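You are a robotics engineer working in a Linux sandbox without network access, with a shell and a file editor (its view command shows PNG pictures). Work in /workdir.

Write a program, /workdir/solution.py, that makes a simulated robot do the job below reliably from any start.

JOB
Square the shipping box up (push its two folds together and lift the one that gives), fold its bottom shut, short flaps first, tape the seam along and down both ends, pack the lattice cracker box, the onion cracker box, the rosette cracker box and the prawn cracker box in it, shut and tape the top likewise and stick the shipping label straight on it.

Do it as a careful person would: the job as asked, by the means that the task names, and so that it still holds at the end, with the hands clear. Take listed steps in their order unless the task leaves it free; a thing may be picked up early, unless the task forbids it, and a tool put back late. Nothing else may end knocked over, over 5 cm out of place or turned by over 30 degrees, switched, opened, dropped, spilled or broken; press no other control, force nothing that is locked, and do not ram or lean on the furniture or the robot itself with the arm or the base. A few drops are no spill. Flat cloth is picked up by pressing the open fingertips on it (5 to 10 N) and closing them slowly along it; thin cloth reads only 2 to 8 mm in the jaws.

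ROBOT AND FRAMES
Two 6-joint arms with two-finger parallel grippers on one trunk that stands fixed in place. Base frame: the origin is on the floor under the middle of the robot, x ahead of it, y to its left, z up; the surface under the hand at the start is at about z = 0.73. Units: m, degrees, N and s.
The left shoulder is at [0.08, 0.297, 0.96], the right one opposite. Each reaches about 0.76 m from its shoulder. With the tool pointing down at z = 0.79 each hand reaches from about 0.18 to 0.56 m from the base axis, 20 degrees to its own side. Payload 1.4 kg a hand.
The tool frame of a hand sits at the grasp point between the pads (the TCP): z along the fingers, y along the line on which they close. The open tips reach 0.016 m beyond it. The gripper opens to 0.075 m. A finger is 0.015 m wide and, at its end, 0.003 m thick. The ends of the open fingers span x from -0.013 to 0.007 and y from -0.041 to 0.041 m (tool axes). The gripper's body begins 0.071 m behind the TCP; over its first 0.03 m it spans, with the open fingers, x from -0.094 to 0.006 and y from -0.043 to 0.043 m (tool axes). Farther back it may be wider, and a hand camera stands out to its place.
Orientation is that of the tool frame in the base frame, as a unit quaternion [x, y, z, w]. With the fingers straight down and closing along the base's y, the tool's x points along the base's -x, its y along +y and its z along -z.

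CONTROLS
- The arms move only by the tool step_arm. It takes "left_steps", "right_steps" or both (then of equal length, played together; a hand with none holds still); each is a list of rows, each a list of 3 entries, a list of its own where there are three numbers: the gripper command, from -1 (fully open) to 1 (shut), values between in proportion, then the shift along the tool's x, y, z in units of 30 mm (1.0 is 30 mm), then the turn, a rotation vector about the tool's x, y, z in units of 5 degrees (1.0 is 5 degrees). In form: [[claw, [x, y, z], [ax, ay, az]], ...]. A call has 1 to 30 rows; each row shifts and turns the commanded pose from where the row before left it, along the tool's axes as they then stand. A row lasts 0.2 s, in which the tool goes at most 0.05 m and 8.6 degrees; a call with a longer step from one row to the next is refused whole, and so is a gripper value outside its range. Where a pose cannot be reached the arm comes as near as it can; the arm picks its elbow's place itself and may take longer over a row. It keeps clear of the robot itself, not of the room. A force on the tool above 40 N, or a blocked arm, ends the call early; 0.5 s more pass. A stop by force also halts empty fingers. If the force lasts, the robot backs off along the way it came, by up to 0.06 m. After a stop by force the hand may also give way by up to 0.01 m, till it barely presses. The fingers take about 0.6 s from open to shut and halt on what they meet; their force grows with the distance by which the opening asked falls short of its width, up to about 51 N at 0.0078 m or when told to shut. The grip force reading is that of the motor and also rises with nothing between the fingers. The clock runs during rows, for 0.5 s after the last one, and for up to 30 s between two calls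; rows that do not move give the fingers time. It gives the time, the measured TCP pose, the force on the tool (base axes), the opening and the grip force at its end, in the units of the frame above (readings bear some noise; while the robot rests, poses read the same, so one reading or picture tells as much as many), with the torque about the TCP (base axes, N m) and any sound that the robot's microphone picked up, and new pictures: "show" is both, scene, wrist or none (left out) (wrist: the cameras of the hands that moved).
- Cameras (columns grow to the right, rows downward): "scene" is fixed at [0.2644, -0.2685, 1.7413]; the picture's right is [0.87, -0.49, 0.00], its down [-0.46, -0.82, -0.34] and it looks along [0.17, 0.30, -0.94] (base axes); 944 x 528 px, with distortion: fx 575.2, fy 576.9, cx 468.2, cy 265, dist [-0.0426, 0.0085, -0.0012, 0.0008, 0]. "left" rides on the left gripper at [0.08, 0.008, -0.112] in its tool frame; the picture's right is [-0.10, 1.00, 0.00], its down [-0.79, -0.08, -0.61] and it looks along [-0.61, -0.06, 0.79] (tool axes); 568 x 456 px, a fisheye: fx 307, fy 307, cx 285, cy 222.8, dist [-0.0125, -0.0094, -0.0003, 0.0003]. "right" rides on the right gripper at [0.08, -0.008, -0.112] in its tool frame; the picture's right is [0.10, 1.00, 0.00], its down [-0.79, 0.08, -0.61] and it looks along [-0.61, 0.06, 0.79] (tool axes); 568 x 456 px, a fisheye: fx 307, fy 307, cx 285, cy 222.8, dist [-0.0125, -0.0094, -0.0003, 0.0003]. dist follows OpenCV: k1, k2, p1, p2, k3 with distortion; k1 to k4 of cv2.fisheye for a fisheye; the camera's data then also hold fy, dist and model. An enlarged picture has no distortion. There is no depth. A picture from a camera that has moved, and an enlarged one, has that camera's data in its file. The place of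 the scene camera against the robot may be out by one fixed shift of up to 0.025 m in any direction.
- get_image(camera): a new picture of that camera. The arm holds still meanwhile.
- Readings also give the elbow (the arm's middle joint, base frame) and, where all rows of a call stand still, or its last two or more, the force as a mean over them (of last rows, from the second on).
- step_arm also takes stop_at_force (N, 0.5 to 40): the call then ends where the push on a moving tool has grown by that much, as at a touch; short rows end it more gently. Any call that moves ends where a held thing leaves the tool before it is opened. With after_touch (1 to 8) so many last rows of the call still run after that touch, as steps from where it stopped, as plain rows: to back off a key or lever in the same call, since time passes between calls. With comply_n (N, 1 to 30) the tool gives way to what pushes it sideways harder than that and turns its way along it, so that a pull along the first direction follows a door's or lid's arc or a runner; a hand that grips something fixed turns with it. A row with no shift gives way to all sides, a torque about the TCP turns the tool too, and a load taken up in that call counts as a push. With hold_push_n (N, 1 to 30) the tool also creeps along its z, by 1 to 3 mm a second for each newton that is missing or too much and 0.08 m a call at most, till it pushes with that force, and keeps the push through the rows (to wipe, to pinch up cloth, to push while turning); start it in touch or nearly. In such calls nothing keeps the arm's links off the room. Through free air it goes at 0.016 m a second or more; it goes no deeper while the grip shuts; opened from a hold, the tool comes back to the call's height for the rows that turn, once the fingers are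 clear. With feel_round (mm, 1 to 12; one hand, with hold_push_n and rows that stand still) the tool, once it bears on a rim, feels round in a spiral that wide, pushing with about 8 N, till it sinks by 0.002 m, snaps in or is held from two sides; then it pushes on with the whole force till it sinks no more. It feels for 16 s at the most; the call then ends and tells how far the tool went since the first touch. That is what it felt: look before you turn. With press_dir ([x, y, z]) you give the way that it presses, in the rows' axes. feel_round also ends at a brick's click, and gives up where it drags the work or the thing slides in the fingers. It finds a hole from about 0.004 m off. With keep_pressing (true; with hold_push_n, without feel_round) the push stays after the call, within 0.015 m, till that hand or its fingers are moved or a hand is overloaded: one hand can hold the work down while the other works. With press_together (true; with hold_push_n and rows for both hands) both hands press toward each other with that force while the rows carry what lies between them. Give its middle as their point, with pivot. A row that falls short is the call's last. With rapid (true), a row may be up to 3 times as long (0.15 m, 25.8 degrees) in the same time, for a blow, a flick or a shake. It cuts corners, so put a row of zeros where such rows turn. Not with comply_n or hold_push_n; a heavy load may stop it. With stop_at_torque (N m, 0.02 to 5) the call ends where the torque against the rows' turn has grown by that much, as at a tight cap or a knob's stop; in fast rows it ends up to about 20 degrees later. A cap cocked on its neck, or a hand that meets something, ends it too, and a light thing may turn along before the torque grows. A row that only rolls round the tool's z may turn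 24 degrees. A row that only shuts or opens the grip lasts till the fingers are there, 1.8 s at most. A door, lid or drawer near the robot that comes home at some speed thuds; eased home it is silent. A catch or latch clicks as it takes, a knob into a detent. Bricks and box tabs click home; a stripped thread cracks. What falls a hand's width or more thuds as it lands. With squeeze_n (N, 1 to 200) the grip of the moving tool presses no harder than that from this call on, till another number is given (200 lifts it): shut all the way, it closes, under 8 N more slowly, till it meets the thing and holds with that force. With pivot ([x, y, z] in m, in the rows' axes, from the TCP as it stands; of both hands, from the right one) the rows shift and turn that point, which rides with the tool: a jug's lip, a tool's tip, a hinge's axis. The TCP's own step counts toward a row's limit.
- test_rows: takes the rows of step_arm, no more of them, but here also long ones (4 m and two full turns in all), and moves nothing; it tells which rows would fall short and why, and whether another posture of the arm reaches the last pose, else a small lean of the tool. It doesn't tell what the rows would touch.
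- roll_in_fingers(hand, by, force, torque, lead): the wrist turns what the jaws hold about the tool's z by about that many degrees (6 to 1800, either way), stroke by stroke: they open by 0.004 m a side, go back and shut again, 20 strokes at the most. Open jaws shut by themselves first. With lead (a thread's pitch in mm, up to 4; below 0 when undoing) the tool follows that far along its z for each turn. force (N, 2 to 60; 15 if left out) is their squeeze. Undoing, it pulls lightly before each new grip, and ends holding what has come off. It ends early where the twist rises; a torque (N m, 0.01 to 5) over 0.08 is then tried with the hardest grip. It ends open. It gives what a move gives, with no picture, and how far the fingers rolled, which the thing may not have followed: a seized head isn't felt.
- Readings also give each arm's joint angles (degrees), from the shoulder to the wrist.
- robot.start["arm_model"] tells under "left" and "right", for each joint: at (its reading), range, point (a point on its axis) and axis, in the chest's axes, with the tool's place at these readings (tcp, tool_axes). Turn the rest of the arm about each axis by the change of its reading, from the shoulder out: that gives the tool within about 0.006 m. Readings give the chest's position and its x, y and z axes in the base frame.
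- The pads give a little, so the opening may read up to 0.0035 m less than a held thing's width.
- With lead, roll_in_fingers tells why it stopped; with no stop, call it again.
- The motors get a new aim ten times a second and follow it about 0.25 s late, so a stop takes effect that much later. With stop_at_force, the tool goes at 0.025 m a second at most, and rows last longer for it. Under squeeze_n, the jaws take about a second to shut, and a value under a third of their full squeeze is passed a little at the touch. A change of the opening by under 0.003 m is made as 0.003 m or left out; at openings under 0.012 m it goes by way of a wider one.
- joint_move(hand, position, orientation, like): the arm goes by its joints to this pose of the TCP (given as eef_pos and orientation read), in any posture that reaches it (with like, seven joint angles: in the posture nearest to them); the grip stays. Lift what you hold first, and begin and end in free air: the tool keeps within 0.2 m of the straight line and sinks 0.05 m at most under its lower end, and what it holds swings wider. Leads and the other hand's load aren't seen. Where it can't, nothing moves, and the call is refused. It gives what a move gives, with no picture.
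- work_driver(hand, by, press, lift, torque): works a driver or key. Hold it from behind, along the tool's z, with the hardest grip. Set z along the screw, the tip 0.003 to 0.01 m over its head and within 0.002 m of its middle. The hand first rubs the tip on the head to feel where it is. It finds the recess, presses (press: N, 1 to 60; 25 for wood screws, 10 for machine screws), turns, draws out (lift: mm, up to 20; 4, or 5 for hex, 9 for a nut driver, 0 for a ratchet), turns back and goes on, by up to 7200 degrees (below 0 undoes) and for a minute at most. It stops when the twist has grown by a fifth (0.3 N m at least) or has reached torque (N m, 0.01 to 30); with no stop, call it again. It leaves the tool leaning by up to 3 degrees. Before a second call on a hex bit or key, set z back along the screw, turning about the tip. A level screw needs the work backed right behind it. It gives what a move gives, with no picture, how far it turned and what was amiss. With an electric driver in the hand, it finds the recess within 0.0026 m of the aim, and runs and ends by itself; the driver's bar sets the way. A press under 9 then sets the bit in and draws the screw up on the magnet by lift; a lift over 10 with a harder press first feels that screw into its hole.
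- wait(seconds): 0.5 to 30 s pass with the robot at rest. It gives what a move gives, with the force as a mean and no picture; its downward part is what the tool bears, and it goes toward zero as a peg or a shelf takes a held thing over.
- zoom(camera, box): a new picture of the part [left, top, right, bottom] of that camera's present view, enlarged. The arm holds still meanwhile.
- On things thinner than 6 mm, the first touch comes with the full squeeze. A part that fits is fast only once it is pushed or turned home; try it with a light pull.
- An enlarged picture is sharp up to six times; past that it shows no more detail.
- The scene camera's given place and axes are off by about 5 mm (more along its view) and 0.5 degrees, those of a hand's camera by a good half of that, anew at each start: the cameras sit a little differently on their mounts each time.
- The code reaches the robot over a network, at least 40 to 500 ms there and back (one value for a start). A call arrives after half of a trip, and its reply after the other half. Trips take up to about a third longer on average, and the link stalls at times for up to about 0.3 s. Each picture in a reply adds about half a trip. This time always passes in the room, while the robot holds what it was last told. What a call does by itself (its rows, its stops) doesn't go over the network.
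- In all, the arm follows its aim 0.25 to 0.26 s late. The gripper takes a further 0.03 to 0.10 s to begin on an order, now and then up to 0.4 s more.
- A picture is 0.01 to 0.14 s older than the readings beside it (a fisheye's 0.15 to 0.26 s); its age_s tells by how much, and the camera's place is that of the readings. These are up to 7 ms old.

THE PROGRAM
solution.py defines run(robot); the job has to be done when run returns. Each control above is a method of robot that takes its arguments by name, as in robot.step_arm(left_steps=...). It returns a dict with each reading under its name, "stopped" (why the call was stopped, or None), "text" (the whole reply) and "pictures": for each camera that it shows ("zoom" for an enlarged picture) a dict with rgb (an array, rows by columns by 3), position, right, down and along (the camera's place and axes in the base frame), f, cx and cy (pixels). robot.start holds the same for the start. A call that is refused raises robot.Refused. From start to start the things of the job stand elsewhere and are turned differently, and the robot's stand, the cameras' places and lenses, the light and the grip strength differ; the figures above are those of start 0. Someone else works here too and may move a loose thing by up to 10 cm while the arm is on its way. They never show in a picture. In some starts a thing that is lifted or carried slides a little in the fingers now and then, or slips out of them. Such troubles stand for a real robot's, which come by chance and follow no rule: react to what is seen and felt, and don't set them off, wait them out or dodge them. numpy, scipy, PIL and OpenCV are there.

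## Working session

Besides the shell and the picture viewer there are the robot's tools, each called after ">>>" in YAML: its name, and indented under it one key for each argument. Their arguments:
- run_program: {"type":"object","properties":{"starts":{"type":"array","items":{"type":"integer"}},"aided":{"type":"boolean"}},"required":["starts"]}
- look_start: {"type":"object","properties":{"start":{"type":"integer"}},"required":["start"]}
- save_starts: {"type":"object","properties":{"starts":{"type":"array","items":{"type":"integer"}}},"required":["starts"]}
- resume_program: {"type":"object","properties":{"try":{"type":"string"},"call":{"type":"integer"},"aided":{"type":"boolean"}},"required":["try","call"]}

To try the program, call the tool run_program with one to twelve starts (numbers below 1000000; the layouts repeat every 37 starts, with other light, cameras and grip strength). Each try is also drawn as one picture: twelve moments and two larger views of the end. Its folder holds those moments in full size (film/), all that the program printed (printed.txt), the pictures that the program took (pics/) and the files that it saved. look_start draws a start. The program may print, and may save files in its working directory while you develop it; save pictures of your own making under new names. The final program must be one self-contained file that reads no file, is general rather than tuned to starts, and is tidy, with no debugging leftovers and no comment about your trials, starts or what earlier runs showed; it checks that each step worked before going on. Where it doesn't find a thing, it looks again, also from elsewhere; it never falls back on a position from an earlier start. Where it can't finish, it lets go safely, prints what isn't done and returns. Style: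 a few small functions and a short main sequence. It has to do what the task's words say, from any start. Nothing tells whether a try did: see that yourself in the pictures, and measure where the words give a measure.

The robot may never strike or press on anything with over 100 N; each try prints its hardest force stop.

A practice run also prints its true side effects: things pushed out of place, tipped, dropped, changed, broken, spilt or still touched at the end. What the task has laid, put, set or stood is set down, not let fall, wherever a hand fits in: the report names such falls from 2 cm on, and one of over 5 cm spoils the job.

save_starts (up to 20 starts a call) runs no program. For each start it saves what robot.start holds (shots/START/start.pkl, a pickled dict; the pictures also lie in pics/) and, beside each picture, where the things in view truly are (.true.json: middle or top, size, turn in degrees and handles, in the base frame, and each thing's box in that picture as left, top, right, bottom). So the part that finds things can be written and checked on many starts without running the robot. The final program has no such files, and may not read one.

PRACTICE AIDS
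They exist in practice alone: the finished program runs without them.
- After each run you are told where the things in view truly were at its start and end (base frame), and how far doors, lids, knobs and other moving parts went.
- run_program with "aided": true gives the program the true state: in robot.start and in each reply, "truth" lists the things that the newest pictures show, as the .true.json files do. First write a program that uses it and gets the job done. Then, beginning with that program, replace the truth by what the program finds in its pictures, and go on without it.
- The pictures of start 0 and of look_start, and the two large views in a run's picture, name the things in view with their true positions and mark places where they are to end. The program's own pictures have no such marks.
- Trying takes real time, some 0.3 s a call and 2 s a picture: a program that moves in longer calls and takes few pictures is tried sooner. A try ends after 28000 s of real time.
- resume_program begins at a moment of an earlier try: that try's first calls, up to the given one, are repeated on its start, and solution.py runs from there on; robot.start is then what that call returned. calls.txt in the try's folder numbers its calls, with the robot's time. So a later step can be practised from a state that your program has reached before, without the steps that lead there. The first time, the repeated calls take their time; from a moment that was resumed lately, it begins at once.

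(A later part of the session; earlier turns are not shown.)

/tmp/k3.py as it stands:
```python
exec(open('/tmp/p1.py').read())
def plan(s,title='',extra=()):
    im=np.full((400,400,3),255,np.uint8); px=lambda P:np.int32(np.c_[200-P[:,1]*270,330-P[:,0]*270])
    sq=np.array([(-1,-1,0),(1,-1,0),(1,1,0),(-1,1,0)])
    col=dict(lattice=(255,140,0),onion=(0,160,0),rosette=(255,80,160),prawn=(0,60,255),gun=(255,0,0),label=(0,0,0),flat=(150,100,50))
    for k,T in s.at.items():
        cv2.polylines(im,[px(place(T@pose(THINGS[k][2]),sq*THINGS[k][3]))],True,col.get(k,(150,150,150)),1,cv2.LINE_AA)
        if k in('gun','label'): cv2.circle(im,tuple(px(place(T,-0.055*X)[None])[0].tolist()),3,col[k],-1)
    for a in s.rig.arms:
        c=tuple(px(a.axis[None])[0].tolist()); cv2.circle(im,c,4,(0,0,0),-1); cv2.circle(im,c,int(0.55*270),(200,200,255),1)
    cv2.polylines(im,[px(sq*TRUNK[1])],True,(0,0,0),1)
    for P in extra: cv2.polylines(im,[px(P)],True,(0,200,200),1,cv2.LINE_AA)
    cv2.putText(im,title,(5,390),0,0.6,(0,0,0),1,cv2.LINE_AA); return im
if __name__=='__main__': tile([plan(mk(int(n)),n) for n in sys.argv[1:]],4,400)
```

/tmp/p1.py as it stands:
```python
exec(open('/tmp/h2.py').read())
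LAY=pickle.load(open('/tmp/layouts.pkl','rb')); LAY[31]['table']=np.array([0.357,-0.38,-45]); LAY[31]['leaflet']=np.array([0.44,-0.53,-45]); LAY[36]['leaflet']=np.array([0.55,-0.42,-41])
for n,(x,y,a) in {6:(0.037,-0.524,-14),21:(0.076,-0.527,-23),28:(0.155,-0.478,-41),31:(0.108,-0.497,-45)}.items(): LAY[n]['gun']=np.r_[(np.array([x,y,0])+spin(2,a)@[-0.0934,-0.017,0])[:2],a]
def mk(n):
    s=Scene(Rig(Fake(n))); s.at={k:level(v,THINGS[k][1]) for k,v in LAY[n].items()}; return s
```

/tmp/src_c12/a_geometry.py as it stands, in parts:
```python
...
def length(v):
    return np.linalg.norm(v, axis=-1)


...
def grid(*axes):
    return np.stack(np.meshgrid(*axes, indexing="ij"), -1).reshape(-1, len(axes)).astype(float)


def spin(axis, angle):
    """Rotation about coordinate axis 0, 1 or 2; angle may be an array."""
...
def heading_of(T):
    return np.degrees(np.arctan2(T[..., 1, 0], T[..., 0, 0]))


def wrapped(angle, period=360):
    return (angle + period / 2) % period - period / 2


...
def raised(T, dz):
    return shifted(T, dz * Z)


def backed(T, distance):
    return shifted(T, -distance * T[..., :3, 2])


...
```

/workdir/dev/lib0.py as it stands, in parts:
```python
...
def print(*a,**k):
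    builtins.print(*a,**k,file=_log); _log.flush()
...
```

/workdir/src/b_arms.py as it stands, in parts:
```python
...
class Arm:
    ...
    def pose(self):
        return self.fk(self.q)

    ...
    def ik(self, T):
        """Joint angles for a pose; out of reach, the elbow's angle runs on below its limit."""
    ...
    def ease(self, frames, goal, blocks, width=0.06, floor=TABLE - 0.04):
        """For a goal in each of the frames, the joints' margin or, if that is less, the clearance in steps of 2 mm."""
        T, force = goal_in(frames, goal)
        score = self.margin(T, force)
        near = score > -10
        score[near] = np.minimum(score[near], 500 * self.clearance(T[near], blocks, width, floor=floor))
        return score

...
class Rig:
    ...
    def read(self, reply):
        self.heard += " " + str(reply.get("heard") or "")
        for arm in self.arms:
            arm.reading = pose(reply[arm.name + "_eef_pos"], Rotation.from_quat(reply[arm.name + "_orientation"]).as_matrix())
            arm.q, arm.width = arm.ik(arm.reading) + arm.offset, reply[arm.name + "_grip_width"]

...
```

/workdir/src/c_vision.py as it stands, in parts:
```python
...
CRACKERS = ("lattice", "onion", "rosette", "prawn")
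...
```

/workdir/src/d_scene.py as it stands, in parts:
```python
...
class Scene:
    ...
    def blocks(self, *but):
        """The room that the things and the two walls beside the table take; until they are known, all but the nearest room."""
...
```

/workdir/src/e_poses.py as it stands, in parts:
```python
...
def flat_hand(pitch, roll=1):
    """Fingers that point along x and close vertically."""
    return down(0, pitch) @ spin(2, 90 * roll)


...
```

```bash
cd /tmp; python3 k2.py; python3 k3.py 0 1 6 7 8 9 18 21 22 28 34 35
```

```text
0   ros r0.34 y10: 2/8 alone 8/8; pra r0.36 y28: -2/8 alone -2/8; LABEL -3
1   ros r0.38 y21: -2/8 alone 0/8; pra r0.51 y54: -10/3 alone -10/3;
2   lat r0.38 y57: 2/8 alone 8/8; ros r0.52 y52: -5/-0 alone -5/-0;
3  
4   oni r0.40 y65: 1/8 alone 1/8; ros r0.50 y55: -1/-0 alone -1/-0;
5   oni r0.39 y84: 2/8 alone 8/8; ros r0.54 y4: -1/3 alone 8/8;
6 R  pra r0.68 y14: -15/3 alone -15/3;
7   lat r0.26 y60: 2/8 alone 8/8; ros r0.39 y53: -1/6 alone -0/8; LABEL -6
8   ros r0.48 y51: 2/8 alone 8/8; pra r0.47 y86: -2/2 alone -1/2; GUN r0.58 y65 -10
9 R  pra r0.72 y9: -33/-11 alone -33/5;
10   ros r0.34 y7: 2/8 alone 8/8;
11   lat r0.33 y69: 2/8 alone 8/8; ros r0.48 y23: 2/8 alone 8/8; pra r0.40 y15: 2/8 alone 8/8;
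12   ros r0.49 y81: 1/1 alone 8/8;
13  
14   oni r0.40 y68: 2/8 alone 8/8; ros r0.47 y33: 2/8 alone 8/8;
15   ros r0.44 y13: 2/8 alone 8/8; pra r0.56 y12: 2/8 alone 8/8;
16   ros r0.38 y37: 2/8 alone 8/8;
17   lat r0.51 y90: -3/8 alone -3/8; pra r0.39 y44: 3/8 alone 8/8;
18 R  lat r0.64 y51: -12/0 alone 1/3; pra r0.66 y10: 1/6 alone 1/6; GUN r0.11 y31 -15
19   ros r0.41 y14: 2/8 alone 8/8; pra r0.34 y71: -2/2 alone -2/2;
20   lat r0.31 y53: 3/8 alone 8/8; oni r0.28 y87: 2/8 alone 8/8; ros r0.41 y9: 2/8 alone 8/8; pra r0.43 y73: 2/8 alone 8/8;
21 R  ros r0.60 y8: 2/8 alone 8/8; pra r0.62 y51: -4/3 alone 3/5;
22 R  ros r0.61 y89: -23/-2 alone -23/-2; pra r0.67 y60: -24/-7 alone -24/-1; GUN r0.07 y-23 -14
23 R  pra r0.62 y12: -1/2 alone 8/8;
24   ros r0.44 y52: -5/8 alone -5/8;
25   pra r0.49 y71: -1/2 alone -1/2;
26   oni r0.41 y4: 2/7 alone 8/8; ros r0.44 y28: -0/1 alone 8/8;
27  
28 R  ros r0.67 y82: -43/-29 alone -43/-29; pra r0.69 y34: -21/5 alone -21/5; GUN r0.13 y43 -7 LABEL -19
29   pra r0.51 y31: 2/8 alone 8/8;
30   ros r0.61 y84: -24/-3 alone -24/-3; pra r0.50 y60: 2/8 alone 8/8;
31 R  GUN r0.15 y57 2
32   ros r0.42 y63: -3/8 alone -3/8;
33   oni r0.41 y6: 2/8 alone 8/8; LABEL 4
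34 R  oni r0.58 y83: -0/2 alone -0/2; ros r0.63 y81: -24/-4 alone -24/-4; pra r0.69 y6: -21/-1 alone -21/5;
35   ros r0.51 y69: -10/-8 alone -10/-8;
36 R  oni r0.61 y51: 1/3 alone 4/5; pra r0.59 y23: -4/6 alone -4/8;
```

View /workdir/pics/a.png

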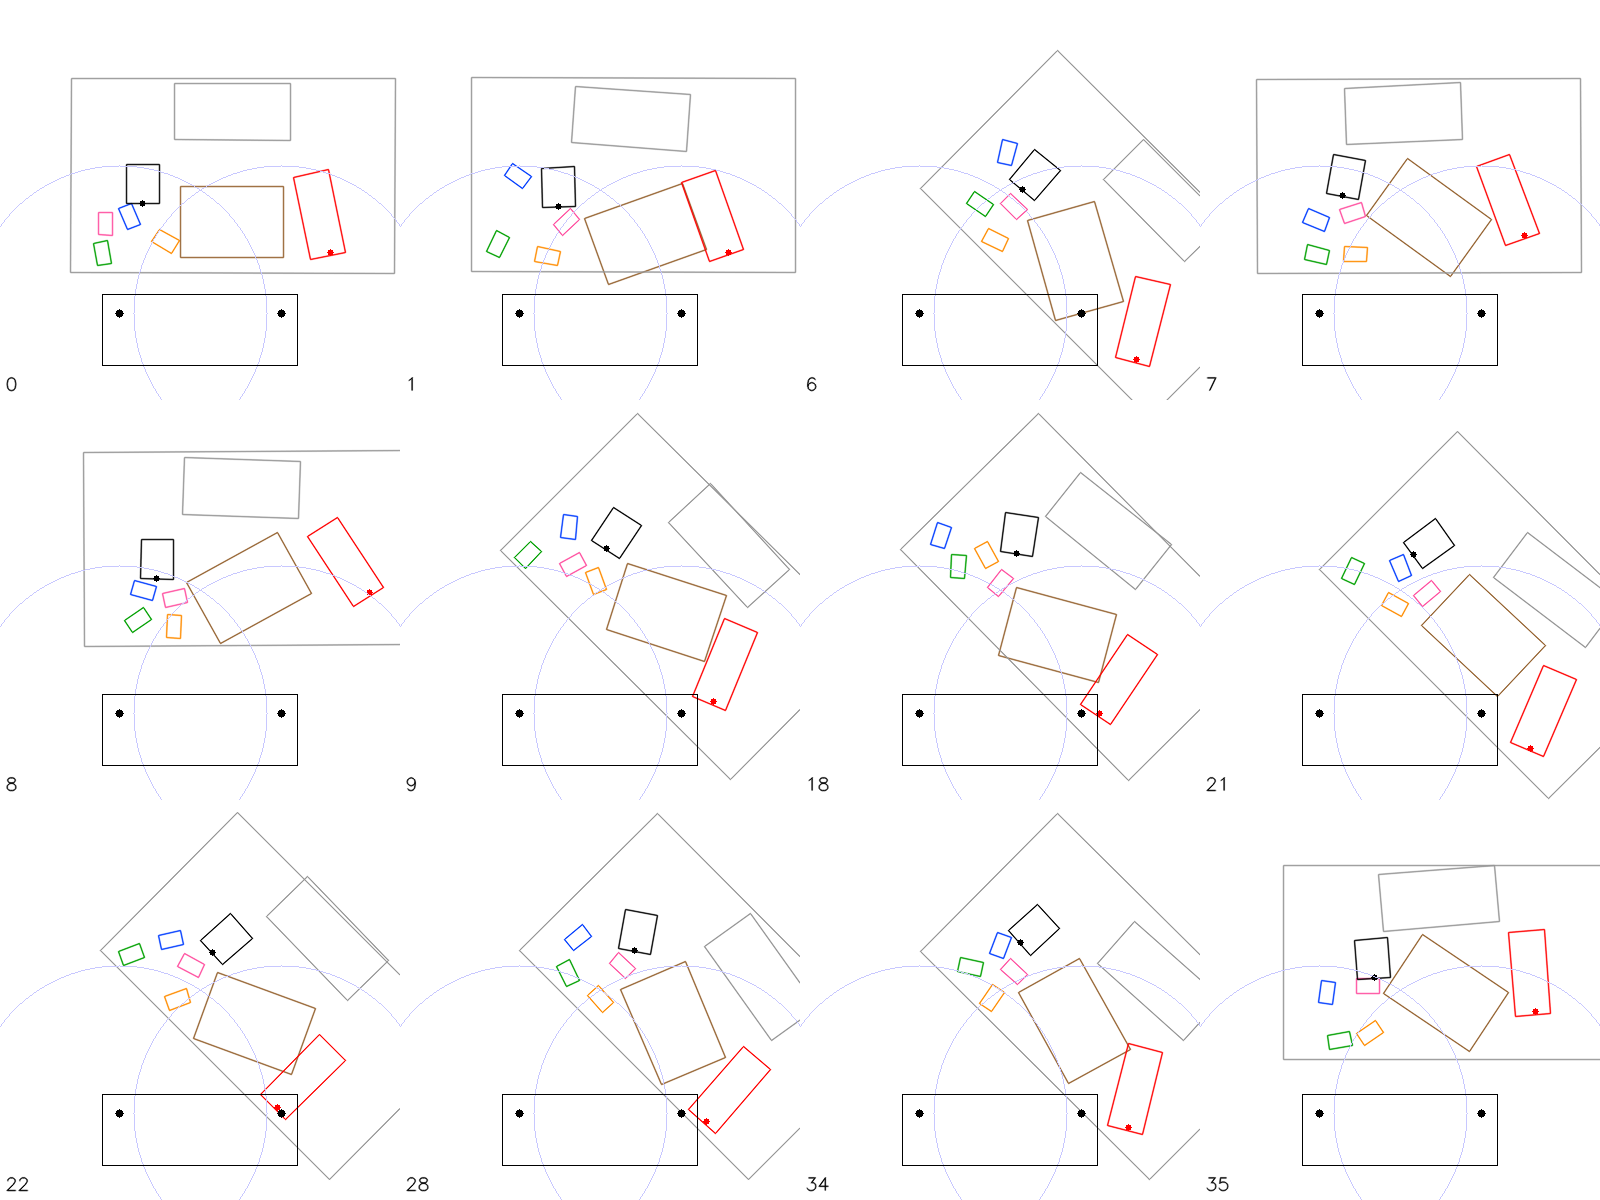

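```bash
cd /tmp; cat > k5.py <<'E'
exec(open('/tmp/p1.py').read())
P=grid(range(-45,46,15),(55,64,72,80),(1,-1)); G=np.array([pose((-0.057,0,0.004),spin(2,y)@flat_hand(p,r)) for y,p,r in P])
for n in range(37):
    s=mk(n); l=s.rig.left; B=s.blocks('label',*CRACKERS,'flat')
    sc=np.min([l.ease(s.at['label'],T,B,0.03) for T in (G,raised(backed(G,0.04),0.015),raised(G,0.1))],0)
    i0=np.flatnonzero((P==(0,72,1)).all(1))[0]
    if sc[i0]<8:
        q=l.ik(s.at['label']@G[i0]); d=s.at['label'][:3,3]-l.axis
        print(n,'r%.2f'%length(d[:2]),'rel%.0f'%wrapped(heading_of(s.at['label'])-np.degrees(np.arctan2(d[1],d[0]))),'%.0f'%sc[i0],q.round(),[(tuple(int(v) for v in P[i]),int(sc[i])) for i in np.argsort(-np.minimum(sc,10)+abs(P[:,0])/15+abs(P[:,1]-72)/8+(P[:,2]<0))[:3]])
E
python3 k5.py
```

```text
0 r0.47 rel11 4 [ 28.  48. 147. -84. 116. -81.] [((0, 64, 1), 20), ((15, 72, 1), 18), ((0, 64, -1), 12)]
7 r0.50 rel1 2 [ 21.  48. 145. -85. 100. -87.] [((0, 64, 1), 20), ((15, 72, 1), 12), ((-15, 64, 1), 18)]
28 r0.79 rel23 -19 [ 45.  98.  -3.  -0. 122. -78.] [((0, 72, -1), 11), ((-30, 72, 1), 11), ((-15, 72, -1), 12)]
```

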